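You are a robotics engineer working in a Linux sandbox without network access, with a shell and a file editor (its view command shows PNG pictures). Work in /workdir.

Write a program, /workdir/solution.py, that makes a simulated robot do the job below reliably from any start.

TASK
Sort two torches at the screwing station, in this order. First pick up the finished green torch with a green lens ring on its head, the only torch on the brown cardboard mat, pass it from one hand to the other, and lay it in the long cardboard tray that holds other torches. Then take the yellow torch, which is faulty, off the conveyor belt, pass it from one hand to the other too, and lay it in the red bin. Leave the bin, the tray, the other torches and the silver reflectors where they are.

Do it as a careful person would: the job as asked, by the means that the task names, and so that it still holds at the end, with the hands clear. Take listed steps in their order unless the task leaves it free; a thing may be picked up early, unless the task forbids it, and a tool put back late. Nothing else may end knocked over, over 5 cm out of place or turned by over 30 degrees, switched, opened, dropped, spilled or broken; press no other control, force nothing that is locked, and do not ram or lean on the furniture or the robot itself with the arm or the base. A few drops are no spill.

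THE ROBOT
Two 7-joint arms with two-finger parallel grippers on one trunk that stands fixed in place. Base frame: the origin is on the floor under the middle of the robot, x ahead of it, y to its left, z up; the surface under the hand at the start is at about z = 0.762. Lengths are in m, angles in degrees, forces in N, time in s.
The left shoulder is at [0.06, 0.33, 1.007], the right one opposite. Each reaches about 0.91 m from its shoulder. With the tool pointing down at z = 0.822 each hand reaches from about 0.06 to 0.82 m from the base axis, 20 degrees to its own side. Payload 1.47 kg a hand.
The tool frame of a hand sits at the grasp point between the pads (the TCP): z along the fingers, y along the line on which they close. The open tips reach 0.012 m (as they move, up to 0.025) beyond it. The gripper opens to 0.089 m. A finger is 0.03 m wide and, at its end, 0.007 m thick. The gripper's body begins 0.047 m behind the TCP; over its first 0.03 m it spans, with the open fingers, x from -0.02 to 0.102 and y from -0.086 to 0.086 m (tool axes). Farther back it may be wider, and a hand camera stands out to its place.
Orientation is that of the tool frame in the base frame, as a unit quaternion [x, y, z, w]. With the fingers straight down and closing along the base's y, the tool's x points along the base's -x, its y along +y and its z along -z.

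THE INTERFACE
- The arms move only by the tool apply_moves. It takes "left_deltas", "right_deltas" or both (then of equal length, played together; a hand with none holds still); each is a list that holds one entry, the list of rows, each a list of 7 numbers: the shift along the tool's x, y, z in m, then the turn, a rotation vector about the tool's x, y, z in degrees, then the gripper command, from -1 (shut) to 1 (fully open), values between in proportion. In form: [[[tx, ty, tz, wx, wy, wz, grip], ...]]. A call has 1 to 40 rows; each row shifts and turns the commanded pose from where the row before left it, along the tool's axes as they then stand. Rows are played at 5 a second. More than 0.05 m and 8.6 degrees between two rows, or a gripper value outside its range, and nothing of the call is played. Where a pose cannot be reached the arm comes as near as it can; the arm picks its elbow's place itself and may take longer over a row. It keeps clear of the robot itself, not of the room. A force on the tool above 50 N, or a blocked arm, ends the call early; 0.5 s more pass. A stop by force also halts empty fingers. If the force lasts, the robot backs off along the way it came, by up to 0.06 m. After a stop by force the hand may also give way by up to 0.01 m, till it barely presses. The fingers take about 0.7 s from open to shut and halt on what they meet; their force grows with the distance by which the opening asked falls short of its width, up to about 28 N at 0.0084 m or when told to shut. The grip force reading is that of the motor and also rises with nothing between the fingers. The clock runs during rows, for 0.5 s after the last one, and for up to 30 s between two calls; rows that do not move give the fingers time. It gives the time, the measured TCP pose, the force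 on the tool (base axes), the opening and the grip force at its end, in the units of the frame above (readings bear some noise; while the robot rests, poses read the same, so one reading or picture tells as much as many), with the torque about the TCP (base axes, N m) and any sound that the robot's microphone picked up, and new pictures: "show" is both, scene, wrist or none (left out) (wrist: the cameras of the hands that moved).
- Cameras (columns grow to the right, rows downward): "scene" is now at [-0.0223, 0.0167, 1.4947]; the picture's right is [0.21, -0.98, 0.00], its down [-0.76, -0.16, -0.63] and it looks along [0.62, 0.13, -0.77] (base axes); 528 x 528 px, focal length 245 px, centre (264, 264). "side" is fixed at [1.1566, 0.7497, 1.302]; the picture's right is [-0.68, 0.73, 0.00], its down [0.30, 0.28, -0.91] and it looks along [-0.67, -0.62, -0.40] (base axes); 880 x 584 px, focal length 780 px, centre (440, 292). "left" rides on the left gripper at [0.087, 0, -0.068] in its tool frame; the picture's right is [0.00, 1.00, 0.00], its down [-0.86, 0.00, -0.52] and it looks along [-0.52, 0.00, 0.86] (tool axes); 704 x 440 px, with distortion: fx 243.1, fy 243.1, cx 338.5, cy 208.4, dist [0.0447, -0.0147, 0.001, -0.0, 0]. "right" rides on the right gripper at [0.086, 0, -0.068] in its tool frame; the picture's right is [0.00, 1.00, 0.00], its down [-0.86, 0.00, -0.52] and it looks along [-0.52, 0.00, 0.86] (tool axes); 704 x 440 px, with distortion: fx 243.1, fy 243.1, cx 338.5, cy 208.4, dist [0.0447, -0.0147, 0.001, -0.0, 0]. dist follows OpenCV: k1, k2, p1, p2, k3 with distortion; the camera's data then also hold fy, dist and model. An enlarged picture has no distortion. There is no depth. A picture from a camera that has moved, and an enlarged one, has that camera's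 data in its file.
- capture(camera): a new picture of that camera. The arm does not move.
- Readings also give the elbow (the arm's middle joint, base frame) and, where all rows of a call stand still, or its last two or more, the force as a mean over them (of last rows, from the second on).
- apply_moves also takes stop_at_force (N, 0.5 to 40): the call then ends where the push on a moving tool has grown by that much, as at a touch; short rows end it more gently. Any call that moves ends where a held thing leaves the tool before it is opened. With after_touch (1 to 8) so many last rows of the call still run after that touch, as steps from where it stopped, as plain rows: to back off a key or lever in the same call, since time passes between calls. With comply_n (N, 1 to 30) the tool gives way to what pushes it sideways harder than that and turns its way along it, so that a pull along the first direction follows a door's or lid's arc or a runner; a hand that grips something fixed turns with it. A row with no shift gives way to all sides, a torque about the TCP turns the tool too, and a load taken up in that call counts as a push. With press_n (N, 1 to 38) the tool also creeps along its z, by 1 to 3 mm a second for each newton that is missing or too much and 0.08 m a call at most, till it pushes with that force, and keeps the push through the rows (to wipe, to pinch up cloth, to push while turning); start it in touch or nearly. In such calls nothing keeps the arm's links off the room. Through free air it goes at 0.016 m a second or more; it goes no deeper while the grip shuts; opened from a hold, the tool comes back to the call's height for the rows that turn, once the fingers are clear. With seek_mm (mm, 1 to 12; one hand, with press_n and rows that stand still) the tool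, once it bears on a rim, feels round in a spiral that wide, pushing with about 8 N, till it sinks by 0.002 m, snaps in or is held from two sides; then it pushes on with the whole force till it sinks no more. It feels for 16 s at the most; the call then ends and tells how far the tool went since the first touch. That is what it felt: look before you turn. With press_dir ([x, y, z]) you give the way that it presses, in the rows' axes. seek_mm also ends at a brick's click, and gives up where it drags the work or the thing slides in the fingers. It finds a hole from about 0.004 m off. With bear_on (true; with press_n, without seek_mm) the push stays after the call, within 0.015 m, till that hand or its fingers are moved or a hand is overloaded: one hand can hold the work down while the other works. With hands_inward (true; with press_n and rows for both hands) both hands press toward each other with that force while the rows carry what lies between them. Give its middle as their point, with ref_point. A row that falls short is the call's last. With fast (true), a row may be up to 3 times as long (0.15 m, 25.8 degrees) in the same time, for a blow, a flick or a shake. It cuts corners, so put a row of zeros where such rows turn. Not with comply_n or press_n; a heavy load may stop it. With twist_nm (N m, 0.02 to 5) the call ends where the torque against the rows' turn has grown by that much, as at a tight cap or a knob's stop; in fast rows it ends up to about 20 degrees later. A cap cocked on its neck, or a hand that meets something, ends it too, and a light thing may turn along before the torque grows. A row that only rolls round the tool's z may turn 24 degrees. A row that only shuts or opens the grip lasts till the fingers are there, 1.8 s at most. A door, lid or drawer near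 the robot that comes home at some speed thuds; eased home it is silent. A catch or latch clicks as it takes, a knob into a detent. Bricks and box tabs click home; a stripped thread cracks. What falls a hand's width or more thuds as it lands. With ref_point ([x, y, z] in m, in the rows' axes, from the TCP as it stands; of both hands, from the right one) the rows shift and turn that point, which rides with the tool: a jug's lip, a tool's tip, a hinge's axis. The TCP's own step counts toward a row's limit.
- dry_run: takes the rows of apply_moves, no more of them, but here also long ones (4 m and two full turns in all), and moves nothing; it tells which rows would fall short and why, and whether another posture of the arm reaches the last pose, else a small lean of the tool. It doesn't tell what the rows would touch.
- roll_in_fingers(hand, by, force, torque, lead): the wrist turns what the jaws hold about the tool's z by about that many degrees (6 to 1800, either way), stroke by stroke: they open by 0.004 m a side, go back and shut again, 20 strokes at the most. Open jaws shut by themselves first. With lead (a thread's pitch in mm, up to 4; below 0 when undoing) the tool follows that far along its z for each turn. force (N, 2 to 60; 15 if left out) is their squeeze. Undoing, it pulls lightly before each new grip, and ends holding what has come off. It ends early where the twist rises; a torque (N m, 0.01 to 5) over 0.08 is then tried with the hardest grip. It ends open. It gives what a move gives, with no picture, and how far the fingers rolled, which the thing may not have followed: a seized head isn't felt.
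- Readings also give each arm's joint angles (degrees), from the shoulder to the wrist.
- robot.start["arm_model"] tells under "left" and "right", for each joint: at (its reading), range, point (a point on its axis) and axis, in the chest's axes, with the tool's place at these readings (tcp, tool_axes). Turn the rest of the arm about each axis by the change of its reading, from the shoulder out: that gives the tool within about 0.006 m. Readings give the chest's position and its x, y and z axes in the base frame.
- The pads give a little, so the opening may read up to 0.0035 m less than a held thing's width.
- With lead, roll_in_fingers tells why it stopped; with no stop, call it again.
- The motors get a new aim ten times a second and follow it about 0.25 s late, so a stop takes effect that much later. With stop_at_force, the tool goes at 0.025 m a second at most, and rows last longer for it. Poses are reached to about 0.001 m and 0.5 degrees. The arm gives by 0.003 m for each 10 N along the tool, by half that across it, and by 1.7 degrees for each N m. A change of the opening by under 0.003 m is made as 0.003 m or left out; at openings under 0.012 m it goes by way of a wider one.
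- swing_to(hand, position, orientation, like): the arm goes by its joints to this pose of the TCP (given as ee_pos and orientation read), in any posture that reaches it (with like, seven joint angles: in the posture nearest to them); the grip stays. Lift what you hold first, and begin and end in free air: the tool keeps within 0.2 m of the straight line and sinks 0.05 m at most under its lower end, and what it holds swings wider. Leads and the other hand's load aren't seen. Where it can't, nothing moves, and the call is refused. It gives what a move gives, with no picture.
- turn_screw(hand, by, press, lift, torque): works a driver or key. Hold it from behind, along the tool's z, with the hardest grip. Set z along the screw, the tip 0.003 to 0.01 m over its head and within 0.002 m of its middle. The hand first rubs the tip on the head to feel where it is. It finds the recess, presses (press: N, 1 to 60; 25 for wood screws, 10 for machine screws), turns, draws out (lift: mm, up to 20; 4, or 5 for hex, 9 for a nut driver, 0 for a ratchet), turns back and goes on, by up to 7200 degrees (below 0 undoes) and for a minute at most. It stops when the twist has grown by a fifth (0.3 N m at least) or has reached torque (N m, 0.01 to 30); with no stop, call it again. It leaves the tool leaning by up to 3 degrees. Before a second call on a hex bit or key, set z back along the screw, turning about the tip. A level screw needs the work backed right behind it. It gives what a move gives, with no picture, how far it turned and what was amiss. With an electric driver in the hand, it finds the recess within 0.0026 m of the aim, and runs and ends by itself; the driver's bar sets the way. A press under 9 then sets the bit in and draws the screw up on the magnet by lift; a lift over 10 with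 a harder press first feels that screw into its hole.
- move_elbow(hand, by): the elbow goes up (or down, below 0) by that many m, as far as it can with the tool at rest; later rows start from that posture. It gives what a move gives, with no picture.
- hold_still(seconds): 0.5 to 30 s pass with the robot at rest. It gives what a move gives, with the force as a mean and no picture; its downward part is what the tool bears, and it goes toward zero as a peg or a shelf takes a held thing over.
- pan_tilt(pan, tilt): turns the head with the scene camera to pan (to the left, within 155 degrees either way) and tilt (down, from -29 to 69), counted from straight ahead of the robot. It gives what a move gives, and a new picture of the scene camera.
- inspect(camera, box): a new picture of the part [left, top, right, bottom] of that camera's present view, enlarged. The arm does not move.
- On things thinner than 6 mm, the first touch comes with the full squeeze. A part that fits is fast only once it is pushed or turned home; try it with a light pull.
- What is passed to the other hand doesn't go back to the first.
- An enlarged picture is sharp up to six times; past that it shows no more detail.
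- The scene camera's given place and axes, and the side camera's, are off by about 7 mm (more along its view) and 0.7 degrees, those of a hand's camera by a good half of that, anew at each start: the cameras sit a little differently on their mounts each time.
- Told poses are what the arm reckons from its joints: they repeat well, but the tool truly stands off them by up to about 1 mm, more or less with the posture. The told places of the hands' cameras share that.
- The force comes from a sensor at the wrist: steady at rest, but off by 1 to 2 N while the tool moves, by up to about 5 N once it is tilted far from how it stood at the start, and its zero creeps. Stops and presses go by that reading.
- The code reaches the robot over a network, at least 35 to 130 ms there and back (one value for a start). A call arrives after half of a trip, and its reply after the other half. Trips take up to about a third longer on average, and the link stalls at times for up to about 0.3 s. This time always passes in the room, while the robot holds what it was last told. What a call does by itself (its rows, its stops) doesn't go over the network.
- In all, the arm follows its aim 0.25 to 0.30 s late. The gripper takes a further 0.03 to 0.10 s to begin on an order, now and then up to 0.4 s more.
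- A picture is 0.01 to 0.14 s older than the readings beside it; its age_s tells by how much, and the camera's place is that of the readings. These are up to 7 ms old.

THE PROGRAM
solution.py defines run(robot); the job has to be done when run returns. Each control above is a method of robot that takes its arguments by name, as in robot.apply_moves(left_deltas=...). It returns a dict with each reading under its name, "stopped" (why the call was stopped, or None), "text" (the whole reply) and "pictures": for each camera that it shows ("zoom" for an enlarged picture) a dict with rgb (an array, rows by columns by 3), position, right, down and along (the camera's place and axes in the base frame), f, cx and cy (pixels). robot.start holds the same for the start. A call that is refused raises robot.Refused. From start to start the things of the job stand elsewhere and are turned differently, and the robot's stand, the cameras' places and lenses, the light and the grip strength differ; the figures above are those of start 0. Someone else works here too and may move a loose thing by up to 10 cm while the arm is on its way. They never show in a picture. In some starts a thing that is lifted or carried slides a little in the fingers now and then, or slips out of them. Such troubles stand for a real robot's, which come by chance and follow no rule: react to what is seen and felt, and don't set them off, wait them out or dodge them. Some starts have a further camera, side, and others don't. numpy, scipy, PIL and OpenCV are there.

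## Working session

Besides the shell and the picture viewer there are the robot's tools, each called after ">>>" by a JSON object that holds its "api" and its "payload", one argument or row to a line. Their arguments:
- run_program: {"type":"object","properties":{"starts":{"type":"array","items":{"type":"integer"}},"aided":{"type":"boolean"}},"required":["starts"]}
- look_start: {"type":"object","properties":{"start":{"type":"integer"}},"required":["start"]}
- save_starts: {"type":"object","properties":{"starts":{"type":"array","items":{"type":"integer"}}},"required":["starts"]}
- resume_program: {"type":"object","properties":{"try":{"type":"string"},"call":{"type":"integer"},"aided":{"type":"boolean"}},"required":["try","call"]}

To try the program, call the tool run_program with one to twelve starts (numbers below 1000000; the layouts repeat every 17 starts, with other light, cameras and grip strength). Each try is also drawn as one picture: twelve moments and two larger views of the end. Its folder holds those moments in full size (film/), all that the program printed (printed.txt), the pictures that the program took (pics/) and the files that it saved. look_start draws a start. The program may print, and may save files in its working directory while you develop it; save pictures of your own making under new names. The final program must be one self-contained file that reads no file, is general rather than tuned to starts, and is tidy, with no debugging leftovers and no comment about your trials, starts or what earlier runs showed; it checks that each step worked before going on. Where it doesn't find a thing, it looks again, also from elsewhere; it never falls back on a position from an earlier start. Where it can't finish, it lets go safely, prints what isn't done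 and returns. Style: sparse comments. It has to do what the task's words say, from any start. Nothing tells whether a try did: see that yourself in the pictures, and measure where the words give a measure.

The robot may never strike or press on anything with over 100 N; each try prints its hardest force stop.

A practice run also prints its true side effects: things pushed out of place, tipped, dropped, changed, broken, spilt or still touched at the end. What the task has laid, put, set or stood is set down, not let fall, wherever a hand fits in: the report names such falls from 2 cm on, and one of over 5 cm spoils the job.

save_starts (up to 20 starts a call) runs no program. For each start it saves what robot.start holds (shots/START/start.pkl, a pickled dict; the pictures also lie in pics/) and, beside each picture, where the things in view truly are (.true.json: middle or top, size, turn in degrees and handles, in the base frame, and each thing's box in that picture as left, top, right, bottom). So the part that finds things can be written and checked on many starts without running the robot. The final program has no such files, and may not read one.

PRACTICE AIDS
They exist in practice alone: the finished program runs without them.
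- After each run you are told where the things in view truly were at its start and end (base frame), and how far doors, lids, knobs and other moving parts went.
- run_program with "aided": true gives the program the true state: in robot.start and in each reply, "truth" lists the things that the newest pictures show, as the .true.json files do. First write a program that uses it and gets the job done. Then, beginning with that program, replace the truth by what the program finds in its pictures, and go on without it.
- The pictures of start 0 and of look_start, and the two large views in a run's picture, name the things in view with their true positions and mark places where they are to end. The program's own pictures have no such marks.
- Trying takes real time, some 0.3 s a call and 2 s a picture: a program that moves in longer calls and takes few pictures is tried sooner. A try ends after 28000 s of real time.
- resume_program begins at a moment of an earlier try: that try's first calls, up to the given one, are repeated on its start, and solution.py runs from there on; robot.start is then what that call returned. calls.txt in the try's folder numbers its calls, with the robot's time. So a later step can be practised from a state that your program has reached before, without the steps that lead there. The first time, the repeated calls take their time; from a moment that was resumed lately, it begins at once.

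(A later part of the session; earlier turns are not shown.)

```bash
cd /workdir; cat dev/p1_geom.py dev/p2_vision.py dev/p3_calib.py
```

```text
"""Sort two torches: the green one into the tray, the yellow one into the red bin.

Each torch is picked up near its tail, offered sideways to the other hand, which
takes it by the middle from the opposite face, and lowered until it touches.
Things are found by fitting their outlines in the hand cameras' pictures.
"""
from functools import cached_property
from itertools import product

import cv2
import numpy as np
from scipy.spatial.transform import Rotation

UP = np.array([0.0, 0.0, 1.0])
BENCH = 0.762
FLOOR = BENCH + 0.003                # inner floor of the tray and of the bin
TAIL = -0.084                        # the torch's x runs from tail to head, 0 at its middle
REST_HEIGHT = 0.023                  # of the torch's middle when it lies on a flat surface
REST_PITCH = 4.8                     # its wide head then lifts that end
TAIL_GRIPS = (-0.045, -0.06, -0.03, 0.015)       # places along the torch, the best first
MIDDLE_GRIPS = (0.008, -0.015, -0.04)
PAD = 0.012                          # the pads close on a torch this far beyond the TCP
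MAX_OPENING, GRASP_OPENING, TAKE_OPENING = 0.089, 0.06, 0.07
TRAVEL_HEIGHT, OFFER_HEIGHT = 0.95, 0.99
WORK_AREA = np.array([0.35, 0.0]), 0.6           # middle and radius of what the arms can reach


def unit(v):
    return np.asarray(v, float) / np.linalg.norm(v)


def turn(axis, degrees):
    return Rotation.from_rotvec(unit(axis) * np.radians(degrees)).as_matrix()


def heading(yaw):
    return np.array([np.cos(np.radians(yaw)), np.sin(np.radians(yaw)), 0.0])


def bearing(v):
    return np.degrees(np.arctan2(v[1], v[0]))


def wrap(angle, period=360.0):
    return (angle + period / 2) % period - period / 2


def frame(z, x):
    z = unit(z)
    x = unit(x - z * np.dot(x, z))
    return np.column_stack([x, np.cross(z, x), z])


class Pose:
    def __init__(self, p, R):
        self.p, self.R = np.array(p, float), np.array(R, float)

    def __mul__(self, other):
        return Pose(self(other.p), self.R @ other.R)

    def __call__(self, points):
        return np.asarray(points, float) @ self.R.T + self.p

    def inverse(self):
        return Pose(-self.R.T @ self.p, self.R.T)

    def shifted(self, by):
        return Pose(self.p + by, self.R)

    def nudged(self, step):
        """Shift and rotation vector along the pose's own axes."""
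        return self * Pose(step[:3], Rotation.from_rotvec(step[3:]).as_matrix())

    def offset_to(self, other):
        rel = self.inverse() * other
        return np.r_[rel.p, Rotation.from_matrix(rel.R).as_rotvec()]

    def gap(self, other):
        """Distance and angle to another pose."""
        offset = self.offset_to(other)
        return np.linalg.norm(offset[:3]), np.degrees(np.linalg.norm(offset[3:]))

    @property
    def yaw(self):
        return bearing(self.R[:, 0])


ORIGIN = Pose(np.zeros(3), np.eye(3))


def level(x, y, z, yaw, pitch=0.0):
    return Pose([x, y, z], turn(UP, yaw) @ turn([0, 1, 0], -pitch))


def downward(p, yaw=0.0, lean=0.0):
    """Tool pointing down, camera toward yaw, fingertips leaning that way."""
    return Pose(p, turn(UP, yaw) @ turn([0, 1, 0], -lean) @ np.diag([1.0, -1.0, -1.0]))


def sideways(p, toward, lean):
    """Tool level, pointing to the left (+1) or right (-1), camera ahead."""
    return Pose(p, turn([1, 0, 0], 90 * toward) @ downward(p, 0, lean).R)


def rounded(a, b, r, n=7):
    t = np.linspace(0, np.pi / 2, n)
    quarter = np.column_stack([a - r + r * np.cos(t), b - r + r * np.sin(t)])
    return np.vstack([quarter * s for s in ((1, 1), (-1, 1), (-1, -1), (1, -1))])


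def loft(sections, axis):
    return np.vstack([np.insert(rounded(a, b, r), axis, at, axis=1) for at, a, b, r in sections])


def torch_shape(ringed, on_side=False):
    """Convex pieces of a torch."""
    body = [(TAIL, 0.0175, 0.0122, 0.007)]
    body += [(s, 0.0205, 0.0153, 0.009) for s in (TAIL + 0.004, -0.04, 0.0, 0.04)]
    head = [(0.036, 0.0208, 0.016, 0.011), (0.044, 0.0235, 0.022, 0.021)]
    head += [(s, r, r, r) for s, r in ((0.052, 0.026), (0.060, 0.0275), (0.084, 0.0275))]
    ring = [(s, 0.03, 0.03, 0.03) for s in (0.074, 0.0875)]
    order = [0, 2, 1] if on_side else [0, 1, 2]
    return [loft(part, 0)[:, order] for part in ([body, head, ring] if ringed else [body, head])]


def block(x, ys, zs):
    return np.array([[i, j, k] for i in (-x, x) for j in ys for k in zs])


def finger_root(opening):
    """Tool z of the fingers' joints, which swing forward as the gripper closes."""
    return 0.055 * np.sqrt(1 - min((opening / 2 - 0.009) / 0.055, 1) ** 2) - 0.091


def gripper_shape(opening, margin=0.0):
    """Convex pieces of the fingers, their links and the palm, in the tool frame."""
    y, z, m = opening / 2, finger_root(opening), margin
    pad = np.vstack([block(0.015 + m, (y - m, y + 0.007 + m), (z + 0.061 + m,)),
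                     block(0.015 + m, (y - m, y + 0.013 + m), (z + 0.020,))])
    heel = np.vstack([block(0.015 + m, (y - m, y + 0.018 + m), (z + 0.020 + m,)),
                      block(0.015 + m, (y + 0.005 - m, y + 0.033 + m), (z - 0.003,))])
    link = np.vstack([block(0.015 + m, (y + 0.005 - m, y + 0.033 + m), (z + m,)),
                      block(0.015 + m, (0.02, y + 0.042 + m), (z - 0.03,))])
    palm = np.vstack([block(0.02 + m, (-0.045, 0.045), (-0.047 + m,)),
                      block(0.034 + m, (-0.055, 0.055), (-0.055, -0.075))])
    return [part * s for part in (pad, heel, link) for s in ([1, 1, 1], [1, -1, 1])] + [palm]


class View:
    """An undistorted picture with its camera; `hidden` marks what cannot be judged."""

    def __init__(self, picture):
        self.K = np.array([[picture["f"], 0, picture["cx"]],
                           [0, picture.get("fy", picture["f"]), picture["cy"]], [0, 0, 1.0]])
        axes = np.column_stack([picture[k] for k in ("right", "down", "along")])
        self.camera = Pose(picture["position"], Rotation.from_matrix(axes).as_matrix())
        dist = np.array(picture.get("dist", np.zeros(5)), float)
        rgb = np.ascontiguousarray(picture["rgb"])
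        self.rgb = cv2.undistort(rgb, self.K, dist).astype(np.float32)
        seen = cv2.undistort(np.full(rgb.shape[:2], 255, np.uint8), self.K, dist)
        self.hidden = (seen < 250).astype(np.float32)

    def project(self, points):
        local = self.camera.inverse()(points)
        depth = local[..., 2]
        pixels = (local / np.maximum(depth, 1e-3)[..., None]) @ self.K.T
        return pixels[..., :2], depth

    def sample(self, image, pixels, outside=0.0):
        grid = np.clip(pixels, -1e4, 1e4).astype(np.float32)
        flat = grid.ndim == 2
        values = cv2.remap(image, grid[None] if flat else grid, None, cv2.INTER_LINEAR,
                           borderMode=cv2.BORDER_CONSTANT, borderValue=outside)
        return values[0] if flat else values

    def silhouette(self, shape, pose):
        mask = np.zeros(self.hidden.shape, np.uint8)
        for piece in shape:
            pixels, depth = self.project(pose(piece))
            if (depth > 0.01).sum() >= 3:
                hull = cv2.convexHull(np.round(pixels[depth > 0.01]).astype(np.int32))
                cv2.fillConvexPoly(mask, hull, 1)
        return mask

    def hide(self, shape, pose, grow=0):
        mask = cv2.dilate(self.silhouette(shape, pose), np.ones((2 * grow + 1,) * 2, np.uint8))
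        self.hidden = np.maximum(self.hidden, mask)

    @cached_property
    def plastic(self):
        """How far each pixel has the torches' bright green or yellow."""
        r, g, b = cv2.split(self.rgb)
        return ramp((g - b) / (g + 100), 0.22, 0.42) * ramp(g / (r + 1), 0.55, 0.68)

    @cached_property
    def yellow(self):
        return self.plastic * ramp(self.rgb[..., 0] / (self.rgb[..., 1] + 1), 0.7, 0.9)

    @cached_property
    def red(self):
        r, g, b = cv2.split(self.rgb)
        return ramp((r - g) / (r + 25), 0.28, 0.46) * ramp((b + 8) / (g + 8), 0.6, 0.8)

    @cached_property
    def warm(self):
        """Cardboard or torch, as against bench, belt, floor and bin."""
        r, _, b = cv2.split(cv2.GaussianBlur(self.rgb, (0, 0), 0.8))
        return np.maximum(ramp((r - b) / (r + 25), 0.1, 0.25) * (1 - self.red), self.plastic)

    @cached_property
    def card(self):
        return self.warm * (1 - self.plastic)


def ramp(x, low, high):
    return np.clip((x - low) / (high - low), 0, 1).astype(np.float32)


def outline(shape, pose, view, spacing=4.0):
    """Points of the shape on its outline in the view, and their outward normals there."""
    hulls = []
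    for piece in shape:
        pixels, depth = view.project(pose(piece))
        ahead = depth > 0.015
        if ahead.sum() >= 3:
            order = cv2.convexHull(pixels[ahead].astype(np.float32), returnPoints=False).ravel()
            hulls.append((piece[ahead][order], pixels[ahead][order]))
    points, normals = [np.empty((0, 3))], [np.empty((0, 2))]
    for i, (corners, pixels) in enumerate(hulls):
        edges = np.roll(pixels, -1, axis=0) - pixels
        lengths = np.linalg.norm(edges, axis=1) + 1e-9
        ends = np.cumsum(lengths)
        at = np.arange(0, ends[-1], max(spacing, ends[-1] / 400))
        k = np.searchsorted(ends, at)
        share = 1 - (ends[k] - at) / lengths[k]
        mine = corners[k] + (np.roll(corners, -1, axis=0) - corners)[k] * share[:, None]
        outward = edges[k][:, ::-1] * [1, -1] / lengths[k, None]
        keep = np.ones(len(mine), bool)
        spots = view.project(pose(mine))[0] + outward
        for j, (_, other) in enumerate(hulls):
            if j != i:
                sides = (np.roll(other, -1, axis=0) - other)[:, ::-1] * [1, -1]
                keep &= (spots @ sides.T - (other * sides).sum(1)).max(1) > 0
        points.append(mine[keep])
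        normals.append(outward[keep])
    return np.vstack(points), np.vstack(normals)


class Solid:
    """A thing whose outline is the edge of a coloured patch."""

    def __init__(self, shape, colour):
        self.shape, self.colour = shape, colour

    def contour(self, pose, view):
        return outline(self.shape, pose, view)

    def edges(self, view, lines):
        v = view.sample(getattr(view, self.colour), lines)
        return (v[:, :-4] + v[:, 1:-3] - v[:, 3:-1] - v[:, 4:]) / 2


def match_edges(model, pose, view, reach):
    """For each visible contour point, the offset to the best edge along its normal."""
    points, normals = model.contour(pose, view)
    pixels, depth = view.project(pose(points))
    if len(points):
        near = pixels[:, None] + normals[:, None] * np.array([-3.0, 0.0, 3.0])[:, None]
        visible = (depth > 0.015) & (view.sample(view.hidden, near, 1.0).max(1) < 0.3)
        points, normals, pixels, depth = (a[visible] for a in (points, normals, pixels, depth))
    if not len(points):
        return points, normals, np.empty(0), np.empty(0), np.empty(0)
    limit = np.clip(reach * view.K[0, 0] / depth, 2.5, 60)
    steps = np.arange(-int(limit.max()) - 3, int(limit.max()) + 4.0)
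    lines = pixels[:, None] + normals[:, None] * steps[:, None]
    strength = model.edges(view, lines) * (view.sample(view.hidden, lines[:, 2:-2], 1.0) < 0.3)
    steps = steps[2:-2]
    ratio = np.abs(steps) / limit[:, None]
    best = np.argmax(strength * np.where(ratio <= 1, 1 - 0.3 * ratio, 0), axis=1)
    window = np.abs(steps - steps[best][:, None]) <= 2
    mass = np.maximum(strength, 0) ** 2 * window + 1e-9 * window
    offsets = (mass * steps).sum(1) / mass.sum(1)
    found = (strength[np.arange(len(best)), best] > 0.35) & (np.abs(offsets) <= limit)
    return points, normals, offsets, found, limit


def track(model, pose, views, spread, reaches=(0.016, 0.016, 0.010, 0.006, 0.004, 0.003)):
    """Fit the pose to the views. `spread` is how far it may give along and about its axes.

    Returns the pose, the share of the visible contour that lies on an edge, and the count.
    """
    start = pose
    stiffness = 1 / np.r_[spread[:3], np.radians(spread[3:])]
    for reach in reaches:
        J, wanted, limits = [], [], []
        for view in views:
            points, normals, offsets, found, limit = match_edges(model, pose, view, reach)
            if not found.any():
                continue
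            points, normals = points[found], normals[found]
            here = view.project(pose(points))[0]
            moved = [view.project(pose.nudged(d)(points))[0] - here for d in np.eye(6) * 1e-5]
            J.append(np.column_stack([(m * normals).sum(1) / 1e-5 for m in moved]))
            wanted.append(offsets[found])
            limits.append(limit[found])
        if not J:
            return pose, 0.0, 0
        J, wanted, limits = np.vstack(J), np.concatenate(wanted), np.concatenate(limits)
        step, pull = np.zeros(6), -start.offset_to(pose) * stiffness
        for tolerance in (2.0, 0.7, 0.4, 0.25):
            scale = np.maximum(tolerance * limits, 0.8)
            weight = 0.35 / np.sqrt(1 + ((wanted - J @ step) / scale) ** 2)
            step = np.linalg.lstsq(np.vstack([J * weight[:, None], np.diag(stiffness)]),
                                   np.r_[wanted * weight, pull], rcond=None)[0]
        pose = pose.nudged(step)
    return (pose, *support(model, pose, views))


def support(model, pose, views, reach=0.0025):
    found = np.concatenate([match_edges(model, pose, view, reach)[3] for view in views])
    return (found.mean() if len(found) else 0.0), len(found)


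class Fingers:
    """The dark ends of the fingers, given in the frame that `to_tool` leads from."""

    def __init__(self, opening, to_tool):
        y, tip = opening / 2, finger_root(opening) + 0.061
        end = np.vstack([block(0.0145, (y,), (tip - 0.001, tip - 0.038)),
                         block(0.016, (y + 0.002, y + 0.006), (tip,)),
                         block(0.016, (y + 0.002, y + 0.008), (tip - 0.038,))])
        self.shape = [to_tool.inverse()(end * side) for side in ([1, 1, 1], [1, -1, 1])]
        self.to_tool, self.limit = to_tool, tip - 0.032

    def contour(self, pose, view):
        points, normals = outline(self.shape, pose, view, 2.0)
        keep = self.to_tool(points)[:, 2] > self.limit
        return points[keep], normals[keep]

    def edges(self, view, lines):
        v = view.sample(view.rgb, lines).max(axis=2)
        inside, outside = (v[:, :-4] + v[:, 1:-3]) / 2, (v[:, 3:-1] + v[:, 4:]) / 2
        return np.tanh((outside - inside) / 35) * (1 - ramp(v[:, :-4], 70, 100))


def mount_error(pictures, tool, opening):
    """A hand camera's true pose relative to its told one, from where it sees its own fingers."""
    views = [View(picture) for picture in pictures]
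    fingers = Fingers(opening, tool.inverse() * views[-1].camera)
    for view in views:
        view.camera = ORIGIN
    fits = [track(fingers, ORIGIN.shifted([dx, dy, 0]), views, [0.01] * 3 + [0.05, 0.05, 0.3],
                  (0.006, 0.005, 0.003, 0.002, 0.001, 0.001))[0]
            for dx, dy in product((-0.004, 0, 0.004), repeat=2)]
    share, pose = max(((support(fingers, fit, views, 0.001)[0], fit) for fit in fits),
                      key=lambda pair: pair[0])
    return pose.inverse() if share > 0.4 and np.linalg.norm(pose.p) < 0.016 else ORIGIN
```

```bash
cd /workdir; cat dev/p4_find.py
```

```text
def contrast(inside, around):
    return (inside / inside.sum() - 0.7 * around / around.sum()).astype(np.float32)


def search(view, thing, z, centre, radius, count):
    """Best places (score, x, y, yaw) for a thing in the view as seen from above at height z."""
    n, m = (int(length / thing.cell) for length in (radius + thing.size, thing.size))
    x, y = np.mgrid[-n:n + 1, -n:n + 1] * thing.cell + np.reshape(centre[:2], (2, 1, 1))
    u, v = np.mgrid[-m:m + 1, -m:m + 1] * thing.cell
    pixels, depth = view.project(np.dstack([x, y, np.full_like(x, z)]))
    hidden = np.maximum(view.sample(view.hidden, pixels, 1.0), depth < 0.02)
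    plans = {colour: view.sample(getattr(view, colour), pixels) * (1 - hidden) + 0.4 * hidden
             for colour in thing.template(u, v)}
    scores = []
    for yaw in thing.yaws:
        c, s, _ = heading(yaw)
        kernels = thing.template(c * u + s * v, c * v - s * u)
        scores.append(sum(cv2.filter2D(plans[colour], -1, k) for colour, k in kernels.items()))
    best, which = np.max(scores, axis=0), np.argmax(scores, axis=0)
    best[np.hypot(x - centre[0], y - centre[1]) > radius] = -1
    places = []
    while len(places) < count and best.max() > 0.3:
        at = np.unravel_index(best.argmax(), best.shape)
        places.append((best[at], x[at], y[at], thing.yaws[which[at]]))
        best[np.hypot(x - x[at], y - y[at]) < thing.size / 4] = -1
    return places


class Box(Solid):
    """An open box standing on the bench; a torch is laid along its x."""

    cell, yaws = 0.006, np.arange(-180, 180, 5)

    def __init__(self, name, colour, half, height, corner, taper):
        a, b = half
        super().__init__([loft([(0, a - taper, b - taper, corner), (height - 0.004, a, b, corner),
                                (height, a, b, corner)], 2)], colour)
        self.name, self.half, self.height = name, np.array(half), height
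        self.size = np.hypot(a, b) + 0.03
        self.pose, self.spots = None, [0.0]

    def regions(self, u, v):
        out = np.maximum(np.abs(u) - self.half[0], np.abs(v) - self.half[1])
        return out < 0, (out > 0) & (out < 0.025)

    def fit(self, view, pose, give):
        pose, share, count = track(self, pose, [view], [give, give, 2e-4, 0.02, 0.02, 400 * give],
                                   (give, give, 0.016, 0.010, 0.006, 0.004))
        return level(*pose.p[:2], BENCH, pose.yaw), share * (count > 20)

    def find(self, view, centre, radius):
        """Look for the box, most of which has to be in view."""
        fits = []
        for score, x, y, yaw in search(view, self, BENCH + 0.03, centre, radius, 3):
            for dx, dy in np.array([(0, 0), (1, 1), (1, -1), (-1, 1), (-1, -1)]) * 0.03:
                pose, share = self.fit(view, level(x + dx, y + dy, BENCH, yaw), 0.03)
                if share > self.least_share and self.plausible(view, pose):
                    fits.append((score + share, pose))
        if fits:
            self.pose = max(fits, key=lambda pair: pair[0])[1]
        return bool(fits)

    def follow(self, view):
        """Confirm the known place; a large correction has to fit clearly better."""
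        pose, share = self.fit(view, self.pose, 0.025)
        if share < self.least_share:
            return False
        if pose.gap(self.pose)[0] < 0.008 or share > support(self, self.pose, [view])[0] + 0.15:
            self.pose = pose
        return True

    def note_content(self, view):
        pass

    def plausible(self, view, pose):
        rim = view.project(pose(outline(self.shape, pose, view)[0]))[0]
        return (view.sample(view.hidden, rim, 1.0) < 0.3).mean() > 0.6

    def holds(self, points):
        return bool((np.abs(self.pose.inverse()(points)[..., :2]) < self.half).all())

    def bears(self, torch_pose):
        """Whether a torch at this pose lies inside, down on the floor."""
        return (self.holds(torch_pose([[TAIL, 0, 0], [-TAIL, 0, 0]]))
                and torch_pose.p[2] < FLOOR + REST_HEIGHT + 0.025)

    def clearance(self, points):
        """Least distance of the points from the walls."""
        local = self.pose.inverse()(points)
        from_wall = np.abs((np.abs(local[:, :2]) - self.half).max(1) + 0.004) - 0.004
        return np.maximum(from_wall, local[:, 2] - self.height).min()


class Bin(Box):
    least_share = 0.6

    def __init__(self):
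        super().__init__("red bin", "red", (0.108, 0.0605), 0.060, 0.012, 0.010)

    def template(self, u, v):
        return {"red": contrast(*self.regions(u, v))}


class Tray(Box):
    least_share = 0.35               # where it stands on the mat, its edge does not show

    def __init__(self):
        super().__init__("tray", "warm", (0.113, 0.201), 0.067, 0.001, 0.0)
        self.stock_at = None

    def template(self, u, v):
        inside, around = self.regions(u, v)
        stock = inside & (v > 0.045)
        return {"warm": contrast(inside, around),
                "plastic": 0.6 * contrast(stock, (inside | around) & ~stock)}

    def content(self, view, pose, feature):
        """Positions along the tray, and how much of the feature lies across it at each."""
        along = np.arange(-0.18, 0.181, 0.004)
        v, u = np.meshgrid(along, np.arange(-0.085, 0.086, 0.005), indexing="ij")
        pixels = view.project(pose(np.dstack([u, v, np.full_like(u, 0.035)])))[0]
        seen = view.sample(view.hidden, pixels, 1.0) < 0.3
        return along, (view.sample(feature, pixels) * seen).sum(1) / np.maximum(seen.sum(1), 1)

    def plausible(self, view, pose):
        cardboard = self.content(view, pose, view.card)[1]
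        torches = self.content(view, pose, view.plastic)[1]
        return (super().plausible(view, pose)
                and (cardboard > 0.8).mean() > 0.15 and (torches > 0.3).mean() > 0.15)

    def stock_edge(self, view):
        """Where along the tray its torches begin."""
        along, torches = self.content(view, self.pose, view.plastic)
        return along[torches > 0.25].min(initial=self.half[1])

    def note_content(self, view):
        """List free spots along the tray, the roomiest first."""
        self.stock_at = self.stock_edge(view)
        along, filled = self.content(view, self.pose, 1 - view.card)
        taken = np.r_[along[filled > 0.2], -self.half[1], self.half[1]]
        room = np.abs(along[:, None] - taken).min(1)
        self.spots = []
        while len(self.spots) < 3:
            self.spots.append(along[room.argmax()])
            room[np.abs(along - self.spots[-1]) < 0.03] = -1

    def follow(self, view):
        """From close by, only the torches in it show whether the tray has moved lengthwise."""
        return super().follow(view) and (self.stock_at is None
                                         or abs(self.stock_edge(view) - self.stock_at) < 0.03)


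class Torch:
    """One of the two torches. `earlier` holds views that show where the other torches lie."""

    size, cell, yaws = 0.11, 0.004, np.arange(-180, 180, 10)

    def __init__(self, colour, boxes, earlier):
        self.name, self.colour, self.boxes, self.earlier = colour + " torch", colour, boxes, earlier
        self.flat, self.on_side = (Solid(torch_shape(colour == "green", side), "plastic")
                                   for side in (False, True))
        self.model, self.pose, self.past, self.handled = self.flat, None, [], False

    @staticmethod
    def template(u, v):
        out = np.maximum(np.abs(u) + TAIL, np.abs(v) - np.interp(u, (0.036, 0.056), (0.021, 0.028)))
        panel = (np.abs(v) < 0.013) & (u > -0.064) & (u < 0.028)
        return {"plastic": contrast((out < 0) & ~panel, (out > 0.002) & (out < 0.016))}

    def fit(self, view, model, pose):
        """Pose, and the share of the outline that fits. Once handled, it may rest on something."""
        rise, tilt = (0.012, 8) if self.handled else (0.003, 1)
        pose, share, count = track(model, pose, [view], [0.03, 0.03, rise, 0.5, tilt, 15])
        good = count > 12 and pose.p[2] > BENCH + REST_HEIGHT - 0.012 and fill(view, pose) > 0.55
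        return pose, share * good

    def find(self, view, centre, radius):
        rest = BENCH + REST_HEIGHT
        lies = [(self.flat, 0.0, REST_PITCH)]
        if self.handled:
            lies += [(self.on_side, 0.003, 3), (self.flat, 0.035, REST_PITCH),
                     (self.flat, 0.03, 25), (self.flat, 0.03, -20)]
        found = []
        for _, x, y, yaw in search(view, self, rest, centre, radius, int(50 * radius)):
            ray = view.camera.p - [x, y, rest]
            fits = []
            for (model, up, pitch), flip in product(lies, (0, 180)):
                start = level(*(ray * up / ray[2] + [x, y, rest]), yaw + flip, pitch)
                pose, share = self.fit(view, model, start)
                score = share * fill(view, pose) ** 0.5 - 2 * max(pose.p[2] - rest - 0.005, 0)
                fits.append((score, model, pose))
            score, model, pose = max(fits, key=lambda fit: fit[0])
            if score > 0.4 and self.may_be(view, model, pose):
                found.append((score - 0.5 * np.hypot(*(pose.p[:2] - centre[:2])), model, pose))
        if found:
            self.seen_at(*max(found, key=lambda fit: fit[0])[1:])
        return bool(found)

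    def follow(self, view):
        pose, share = self.fit(view, self.model, self.pose)
        if share > 0.6 and self.may_be(view, self.model, pose):
            self.seen_at(self.model, pose)
            return True
        return self.find(view, self.pose.p, 0.2 if self.handled else 0.14)

    def seen_at(self, model, pose):
        self.model, self.pose = model, pose
        self.past.append(pose)

    def may_be(self, view, model, pose):
        """A torch has its own colour on the face with the dark panel, the other one underneath."""
        yellow = patch(view, view.yellow, pose, (0.045, 0.068), 0.014, 0.024)
        if yellow is None:
            yellow = patch(view, view.yellow, pose, (-0.08, -0.068), 0.012, 0.015)
        bare = patch(view, view.plastic, pose, (-0.035, 0.008), 0.006, 0.016)
        if yellow is None or bare is None:
            return False
        own_colour_up, panel_up = (yellow > 0.5) == (self.colour == "yellow"), bare < 0.55
        if self.handled:
            return (model is self.on_side or own_colour_up == panel_up) and not self.bystander(pose)
        if not (own_colour_up and panel_up) or any(box.holds(pose.p) for box in self.boxes):
            return False
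        near_last = self.pose is not None and np.linalg.norm(pose.p - self.pose.p) < 0.14
        return self.colour == "yellow" or near_last or on_cardboard(view, pose) > 0.5

    def bystander(self, pose):
        """Whether another torch lay there already."""
        if any(alike(pose, own) for own in self.past):
            return False
        fits = [self.fit(view, self.flat, pose) for view in self.earlier]
        return any(share > 0.45 and alike(pose, there) for there, share in fits)


def patch(view, feature, pose, span, half_width, height):
    """Mean of a feature over a patch on a torch's upper face, None where that is hidden."""
    points = list(product(np.linspace(*span, 6), np.linspace(-half_width, half_width, 5), [height]))
    pixels = view.project(pose(points))[0]
    seen = view.sample(view.hidden, pixels, 1.0) < 0.3
    return view.sample(feature, pixels)[seen].mean() if seen.sum() > 5 else None


def fill(view, pose):
    """How far both the head and the tail of a torch at this pose have a torch's colour."""
    head = patch(view, view.plastic, pose, (0.045, 0.075), 0.012, 0.022)
    tail = patch(view, view.plastic, pose, (-0.08, -0.067), 0.017, 0.012)
    return min(0.8 if head is None else head + 0.15, 1.0 if tail is None else tail + 0.4, 1.0)


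def alike(a, b):
    offset = a.offset_to(b)
    return abs(offset[0]) < 0.04 and abs(offset[1]) < 0.02 and abs(wrap(a.yaw - b.yaw)) < 20


def on_cardboard(view, pose):
    """Share of cardboard in what lies around a torch, the bin aside."""
    points = list(product(np.linspace(-0.1, 0.1, 15), (-0.06, -0.045, 0.045, 0.06), [-0.02]))
    pixels = view.project(pose(points))[0]
    counts = (1 - view.sample(view.red, pixels)) * (1 - view.sample(view.hidden, pixels, 1.0))
    return view.sample(view.card, pixels) @ counts / max(counts.sum(), 5)
```

```bash
cd /workdir; cat dev/p5_arms.py dev/p6_job.py
```

```text
class Unfinished(Exception):
    pass


class Slipped(Exception):
    pass


class Hand:
    def __init__(self, arms, name):
        self.arms, self.name = arms, name
        self.side = 1 if name == "left" else -1
        start = arms.robot.start
        self.shoulder = np.add(start["chest position"], start["arm_model"][name]["point"][1])
        self.home = downward([0.42, 0.22 * self.side, 1.06], 0, 12)
        self.opening = MAX_OPENING
        self.camera_error = ORIGIN
        self.torch = None
        self.load = None             # pose of the held torch in the tool frame

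    def reading(self, key):
        return self.arms.state[f"{self.name}_{key}"]

    @property
    def pose(self):
        rotation = Rotation.from_quat(self.reading("orientation"))
        return Pose(self.reading("ee_pos"), rotation.as_matrix())

    @property
    def width(self):
        return self.reading("grip_width")

    @property
    def holding(self):
        return 0.022 < self.width < 0.064

    def overstretch(self, pose):
        """How far the pose lies beyond the arm's comfortable reach."""
        z = pose.R[:, 2]
        span = self.shoulder - (pose.p - 0.247 * z)
        return max(np.hypot(span @ z, np.linalg.norm(np.cross(span, z)) - 0.076) - 0.625, 0.0)

    def row(self, shift=(0, 0, 0), rotation=(0, 0, 0)):
        return [float(v) for v in (*shift, *rotation, min(2 * self.opening / MAX_OPENING - 1, 1))]

    def rows(self, path, step):
        rows, here = [], self.pose
        for target in path:
            distance, angle = here.gap(target)
            n = int(max(distance / step, angle / 8.0)) + 1
            shift, spin = np.split(here.offset_to(target) / n, 2)
            for _ in range(n):
                rows.append(self.row(shift, np.degrees(spin)))
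                shift = Rotation.from_rotvec(-spin).apply(shift)
            here = target
        return rows

    def route(self, target):
        """Way to a pose over the bench that passes above the things on it."""
        here = self.pose
        if np.hypot(*(target.p - here.p)[:2]) < 0.025 and here.gap(target)[1] < 12:
            return [target]
        start, end = raised(here), raised(target)
        if abs(here.yaw - target.yaw) > 120 or start.p[0] - end.p[0] > 0.2:
            return [start, downward((start.p + 3 * end.p) / 4), end, target]
        return [start, end, target]

    def lookout(self, point, height=0.97):
        """Pose from which the camera sees a place on the bench well."""
        stances = ((0.06, 22), (0.02, 12), (-0.03, 0), (-0.1, -15),
                   (0.1, 30), (0.16, 40), (0.25, 50), (0.35, 55))
        poses = [downward([point[0] - back, point[1], height], 0, lean) for back, lean in stances]
        return min(poses, key=lambda pose: self.overstretch(pose) + max(0.31 - pose.p[0], 0))


def raised(pose):
    return pose.shifted(UP * max(TRAVEL_HEIGHT - pose.p[2], 0))


class Arms:
    def __init__(self, robot):
        self.robot, self.state = robot, robot.start
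        self.hands = self.left, self.right = Hand(self, "left"), Hand(self, "right")

    def other(self, hand):
        return self.left if hand is self.right else self.right

    def nearer(self, point):
        return self.left if point[1] > 0 else self.right

    def play(self, rows, **options):
        """Play rows for one or both hands; returns why they were stopped, if they were."""
        n = max(map(len, rows.values()))
        rows = {hand: own + [hand.row()] * (n - len(own)) for hand, own in rows.items()}
        for i in range(0, n, 40):
            deltas = {hand.name + "_deltas": [own[i:i + 40]] for hand, own in rows.items()}
            self.state = self.robot.apply_moves(**deltas, **options)
            if self.state["stopped"]:
                break
        return self.state["stopped"]

    def check_loads(self, wait=0.0):
        if wait:
            self.state = self.robot.hold_still(seconds=wait)
        for hand in self.hands:
            if hand.torch and not hand.holding:
                raise Slipped(hand)

    def go(self, paths, step=0.04):
        for _ in range(2):
            stopped = self.play({hand: hand.rows(path, step) for hand, path in paths.items()})
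            self.check_loads(1.0 if stopped else 0.0)
            gaps = {hand: hand.pose.gap(path[-1]) for hand, path in paths.items()}
            paths = {hand: paths[hand] if stopped else paths[hand][-1:]
                     for hand, (distance, angle) in gaps.items() if distance > 0.012 or angle > 5}
            if not paths:
                return
            if stopped and ("force" in stopped or "block" in stopped):
                break
        raise Unfinished(f"the {next(iter(paths)).name} hand was held up on its way")

    def travel(self, hand, target):
        other = self.other(hand)
        if (other.pose.p[1] - target.p[1]) * other.side < 0.19:
            aside = target.p[1] + 0.24 * other.side - other.home.p[1]
            self.go({other: other.route(other.home.shifted([0, aside, 0]))})
        self.go({hand: hand.route(target)})

    def rise(self, hand):
        if hand.pose.p[2] < TRAVEL_HEIGHT - 0.005:
            self.go({hand: [raised(hand.pose)]}, 0.025)

    def go_home(self, *hands):
        """Hands that point at each other back off first."""
        self.go({hand: hand.route(hand.home) if hand.pose.R[2, 2] < -0.3
                 else [hand.pose.nudged([0, 0, -0.1, 0, 0, 0]), hand.home] for hand in hands})

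    def feel(self, hand, target, force):
        """Move slowly toward the target; tells whether the hand met something."""
        stopped = self.play({hand: hand.rows([target], 0.005)}, stop_at_force=force)
        self.check_loads(0.5 if stopped else 0.0)
        return bool(stopped)

    def grip(self, hand, opening):
        hand.opening = opening
        self.play({hand: [hand.row()]})

    def picture(self, camera):
        return self.robot.capture(camera=camera)["pictures"][camera]

    def look(self, hand, past_load=True):
        view = View(self.picture(hand.name))
        view.camera = view.camera * hand.camera_error
        view.hide(gripper_shape(hand.width, 0.002), hand.pose)
        if hand.torch and past_load:
            view.hide(hand.torch.model.shape, hand.pose * hand.load, 8)
        return view

    def prepare(self):
        """Turn both cameras outward, and measure how they sit on their mounts."""
        first = {hand: self.picture(hand.name) for hand in self.hands}
        paths = {hand: [hand.home] for hand in self.hands}
        for hand in self.hands:
            if abs(hand.pose.yaw) > 120:
                paths[hand].insert(0, downward(hand.home.p, -90 * hand.side))
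        self.go(paths)
        for hand in self.hands:
            pictures = first[hand], self.picture(hand.name)
            hand.camera_error = mount_error(pictures, hand.pose, hand.width)
def held_pose(along, depth, tilt, ahead):
    """A torch in the tool frame, gripped `along` its length, head on the camera's side or not."""
    R = turn([0, 1, 0], -tilt) @ np.diag([ahead, -ahead, -1.0])
    return Pose([0, 0, depth] - R[:, 0] * along, R)


def hold_of(load):
    """The arguments of held_pose that give this load."""
    ahead = 1.0 if load.R[1, 1] < 0 else -1.0
    x, _, z = load.R[:, 0]
    tilt = np.clip(np.degrees(np.arctan2(ahead * z, ahead * x)), -75, 75)
    along = -load.p[0] / (ahead * np.cos(np.radians(tilt)))
    return along, load.p[2] + along * z, tilt, ahead


def plan_grasp(hand, torch, places):
    """Cost and tool pose for taking the torch by its sides, as upright as the reach allows."""
    fingers = np.vstack(gripper_shape(GRASP_OPENING)[:6])
    outward = bearing(torch.pose.p - hand.shoulder)
    options = []
    for (rank, along), flip, lean in product(enumerate(places), (0, 180), range(0, 61, 5)):
        pose = downward(torch.pose([along, 0, 0]), torch.pose.yaw + flip, lean)
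        lowest = FLOOR + PAD * np.cos(np.radians(lean)) + 0.015 * np.sin(np.radians(lean))
        pose = pose.shifted(UP * max(lowest - pose.p[2], 0) - PAD * pose.R[:, 2])
        room = min(box.clearance(pose(fingers)) for box in torch.boxes)
        cost = (rank + lean / 20 + flip / 180 + abs(pose.yaw - hand.pose.yaw) / 200
                + max(abs(pose.yaw - outward / 2) - 95, 0) / 5 + 500 * max(0.004 - room, 0)
                + 1000 * max(hand.overstretch(pose), hand.overstretch(raised(pose))))
        options.append((cost, pose))
    return min(options, key=lambda option: option[0])


def plan_take(giver):
    """Tool pose that takes the offered torch from the far side, beside the giver's fingers."""
    held = giver.pose * giver.load
    along, _, _, ahead = hold_of(giver.load)
    along = max(along + 0.045, MIDDLE_GRIPS[0]) if along < -0.024 else along - 0.047
    R = frame(held.R[:, 2], held.R[:, 0] * ahead)
    return Pose(held([along, 0, 0]) - PAD * R[:, 2], R)


def plan_lay(hand, box, spot):
    """Tool pose at which the held torch rests in the box."""
    x, y, _ = box.pose([0, spot, 0])
    options = [level(x, y, FLOOR + REST_HEIGHT, box.pose.yaw + flip, REST_PITCH)
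               * hand.load.inverse() for flip in (0, 180)]
    outward = bearing(box.pose.p - hand.shoulder)
    return min(options, key=lambda pose: abs(pose.yaw - outward / 2))


class Job:
    def __init__(self, robot):
        self.arms = Arms(robot)
        self.boxes = self.tray, self.bin = Tray(), Bin()
        self.earlier = []
        self.green = Torch("green", self.boxes, self.earlier)
        self.yellow = Torch("yellow", self.boxes, self.earlier)
        self.todo = [(self.green, self.tray), (self.yellow, self.bin)]
        self.free_place = None

    def locate(self, thing, hand):
        """Look for a thing all over the bench, and again from other places."""
        places = [(0.5, 0.0), (0.45, 0.3 * hand.side), (0.75, 0.1), (0.75, -0.1),
                  (0.45, -0.15 * hand.side)]
        if thing.pose is not None:
            places.insert(0, thing.pose.p)
        for place in [None] + places:
            if place is not None:
                self.arms.travel(hand, hand.lookout(place, 1.05))
            if (thing.find(View(self.arms.picture("scene")), *WORK_AREA)
                    or thing.find(self.arms.look(hand), *WORK_AREA)):
                return
        raise Unfinished(f"the {thing.name} was not found")

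    def survey(self):
        arms = self.arms
        arms.prepare()
        self.earlier.append(View(arms.picture("scene")))
        for box, hand in zip(self.boxes, arms.hands):
            if not box.find(self.earlier[0], *WORK_AREA):
                self.locate(box, hand)
            hand = arms.nearer(box.pose.p)
            view = arms.look(hand)
            if not box.follow(view):
                arms.travel(hand, hand.lookout(box.pose.p, 1.05))
                view = arms.look(hand)
                box.follow(view)
            box.note_content(view)
            self.earlier.append(view)

    def still_there(self, hand, torch, tolerance):
        """Look at the torch, or for it; tells whether it lies where it was thought to."""
        before, view = torch.pose, self.arms.look(hand)
        if not torch.follow(view):
            self.locate(torch, hand)
            return False
        if not torch.handled and hand.pose.p[2] > TRAVEL_HEIGHT:
            self.earlier.append(view)
        return before.gap(torch.pose)[0] < tolerance

    def look_over(self, hand, torch):
        """Bring the open hand to where it sees the whole torch."""
        self.arms.rise(hand)
        hand.opening = MAX_OPENING
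        for _ in range(4):
            self.arms.travel(hand, hand.lookout(torch.pose.p))
            if self.still_there(hand, torch, 0.06):
                return
        raise Unfinished(f"the {torch.name} was not seen clearly")

    def pick(self, hand, torch, places):
        """One attempt, with a look at each stage of the way down; tells whether it worked."""
        arms = self.arms
        cost, grasp = plan_grasp(hand, torch, places)
        if cost > 30:
            raise Unfinished(f"the {torch.name} lies out of reach")
        hand.opening = GRASP_OPENING
        arms.travel(hand, grasp.shifted(UP * 0.07))
        if not self.still_there(hand, torch, 0.015):
            return False
        grasp = plan_grasp(hand, torch, places)[1]
        arms.travel(hand, grasp.shifted(UP * 0.06))
        if arms.feel(hand, grasp, 5) and hand.pose.p[2] > grasp.p[2] + 0.006:
            places.append(places.pop(0))
            return False
        pose, share = torch.fit(arms.look(hand), torch.model, torch.pose)
        if share < 0.4 or pose.gap(torch.pose)[0] > 0.012:
            return False
        arms.grip(hand, 0.0)
        torch.handled = True
        if not hand.holding:
            arms.grip(hand, GRASP_OPENING)
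            return False
        torch.model = torch.on_side if hand.width < 0.038 else torch.flat
        hand.torch, hand.load = torch, hand.pose.inverse() * torch.pose
        arms.rise(hand)
        return True

    def measure_hold(self, hand, *watchers):
        """Find how the torch lies in the fingers now."""
        views = [self.arms.look(other, past_load=False) for other in (hand, *watchers)]
        model = hand.torch.model
        along, depth, tilt, ahead = hold_of(hand.load)

        def fit(slide, sink, droop):
            start = hand.pose * held_pose(along + slide, depth + sink, tilt + droop, ahead)
            pose = track(model, start, views, [0.03, 0.001, 0.02, 0.5, 20, 0.5])[0]
            share, count = support(model, pose, views, 0.004)
            return share * min(count / 60, 1), pose

        share, pose = fit(0, 0, 0)
        if share < 0.8:
            changes = product((-0.025, 0, 0.025), (0, 0.012), (-20, 0, 20, 40))
            best = max((fit(*change) for change in changes), key=lambda pair: pair[0])
            if best[0] > share + 0.1:
                share, pose = best
        if share > 0.5:
            hand.load = held_pose(*hold_of(hand.pose.inverse() * pose))
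        else:
            self.arms.check_loads(0.5)

    def hand_over(self, giver, taker):
        """The giver lets go only when the taker's fingers have closed on the torch's body."""
        arms, torch = self.arms, giver.torch
        lean = np.clip(hold_of(giver.load)[2] / 2, 0, 25)
        offer = sideways(self.free_place + UP * OFFER_HEIGHT, taker.side, lean)
        waiting = sideways(offer.p + [0.04, 0.18 * taker.side, 0], giver.side, lean)
        taker.opening = TAKE_OPENING
        arms.go({giver: giver.route(downward(offer.p)) + [offer], taker: [taker.home, waiting]})
        self.measure_hold(giver, taker)
        for _ in range(4):
            take = plan_take(giver)
            arms.go({taker: [take.nudged([0, 0, -back, 0, 0, 0]) for back in (0.12, 0.055)]})
            self.measure_hold(giver, taker)
            before, take = take, plan_take(giver)
            if before.gap(take)[0] > 0.012:
                continue
            if arms.feel(taker, take, 5) and taker.pose.gap(take)[0] > 0.006:
                continue
            arms.grip(taker, 0.0)
            if taker.holding and taker.width < 0.048:
                other_face_up = giver.pose * giver.load.nudged([0, 0, 0, np.pi, 0, 0])
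                taker.torch, taker.load = torch, taker.pose.inverse() * other_face_up
                giver.torch = None
                arms.grip(giver, TAKE_OPENING)
                arms.check_loads()
                return
            arms.grip(taker, TAKE_OPENING)
        raise Unfinished(f"the {torch.name} could not be passed to the {taker.name} hand")

    def hover(self, hand, box, spot, height):
        """Hold the torch over its spot; tells whether box and torch are as they were thought."""
        target = plan_lay(hand, box, spot)
        self.arms.travel(hand, target.shifted(UP * height))
        self.measure_hold(hand)
        if not box.follow(self.arms.look(hand)):
            self.arms.go_home(hand)
            self.locate(box, hand)
            return False
        return target.gap(plan_lay(hand, box, spot))[0] < 0.02

    def lay(self, hand, box):
        """Lower the torch till it touches, and let go only if that is at the floor's height."""
        arms, misses = self.arms, 0
        for _ in range(8):
            spot = box.spots[misses % len(box.spots)]
            if not (self.hover(hand, box, spot, 0.15) and self.hover(hand, box, spot, 0.11)):
                continue
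            target = plan_lay(hand, box, spot)
            arms.go({hand: [target.shifted(UP * 0.08)]})
            touched = arms.feel(hand, target.shifted(UP * -0.02), 3)
            if touched and hand.pose.p[2] < target.p[2] + 0.014 + 0.003 * misses:
                self.let_go(hand)
                return
            misses += 1
        raise Unfinished(f"the {hand.torch.name} found no room in the {box.name}")

    def let_go(self, hand):
        hand.torch.seen_at(hand.torch.model, hand.pose * hand.load)
        hand.torch = None
        self.arms.grip(hand, hand.width + 0.012)
        self.arms.rise(hand)

    def choose_giver(self, torch, box, places):
        """The hand away from the box, unless the other one gets at the torch far better."""
        taker = self.arms.nearer(box.pose.p)
        return min(self.arms.hands,
                   key=lambda hand: plan_grasp(hand, torch, places)[0] + 10 * (hand is taker))

    def sort(self, torch, box):
        arms = self.arms
        tail_grips, middle_grips = list(TAIL_GRIPS), list(MIDDLE_GRIPS)
        self.locate(torch, arms.other(arms.nearer(box.pose.p)))
        if self.free_place is None:
            self.free_place = np.clip(torch.pose.p, [0.44, -0.1, 0], [0.5, 0.1, 0])
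        taker, laid = None, False
        for _ in range(14):
            hand = taker or self.choose_giver(torch, box, tail_grips)
            try:
                self.look_over(hand, torch)
                if laid and box.bears(torch.pose):
                    arms.go_home(hand)
                    return
                laid = False
                if taker is None and hand is not self.choose_giver(torch, box, tail_grips):
                    arms.go_home(hand)
                    continue
                if not self.pick(hand, torch, middle_grips if taker else tail_grips):
                    continue
                if taker is None:
                    self.hand_over(hand, arms.other(hand))
                    taker = arms.other(hand)
                    arms.go_home(hand)
                self.lay(taker, box)
                laid = True
            except Slipped as slip:
                self.after_slip(slip.args[0])
        raise Unfinished(f"the {torch.name} could not be got into the {box.name}")

    def after_slip(self, hand):
        print(f"The {hand.torch.name} slipped out of the {hand.name} hand; looking for it.")
        lost = hand.pose * hand.load
        hand.torch.pose = level(*lost.p[:2], BENCH + REST_HEIGHT, lost.yaw, REST_PITCH)
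        hand.torch = None
        self.arms.go_home(*self.arms.hands)

    def give_up(self):
        """Set down what is held on the free part of the mat, and clear the hands."""
        arms = self.arms
        for hand in sorted(arms.hands, key=lambda hand: hand.torch is not None):
            if hand.torch and hand.holding:
                rest = level(*self.free_place[:2], BENCH + REST_HEIGHT, 0, REST_PITCH)
                target = rest * hand.load.inverse()
                arms.travel(hand, target.shifted(UP * 0.08))
                arms.feel(hand, target.shifted(UP * -0.02), 3)
                self.let_go(hand)
            hand.torch = None
            arms.go_home(hand)


def run(robot):
    job = Job(robot)
    try:
        job.survey()
        while job.todo:
            job.sort(*job.todo[0])
            job.todo.pop(0)
    except (Unfinished, robot.Refused) as trouble:
        print(f"Stopped: {trouble}.")
        try:
            job.give_up()
        except (Unfinished, Slipped, robot.Refused):
            print("The hands could not be cleared.")
    for torch, box in job.todo:
        print(f"Not done: the {torch.name} is not laid in the {box.name}.")
```

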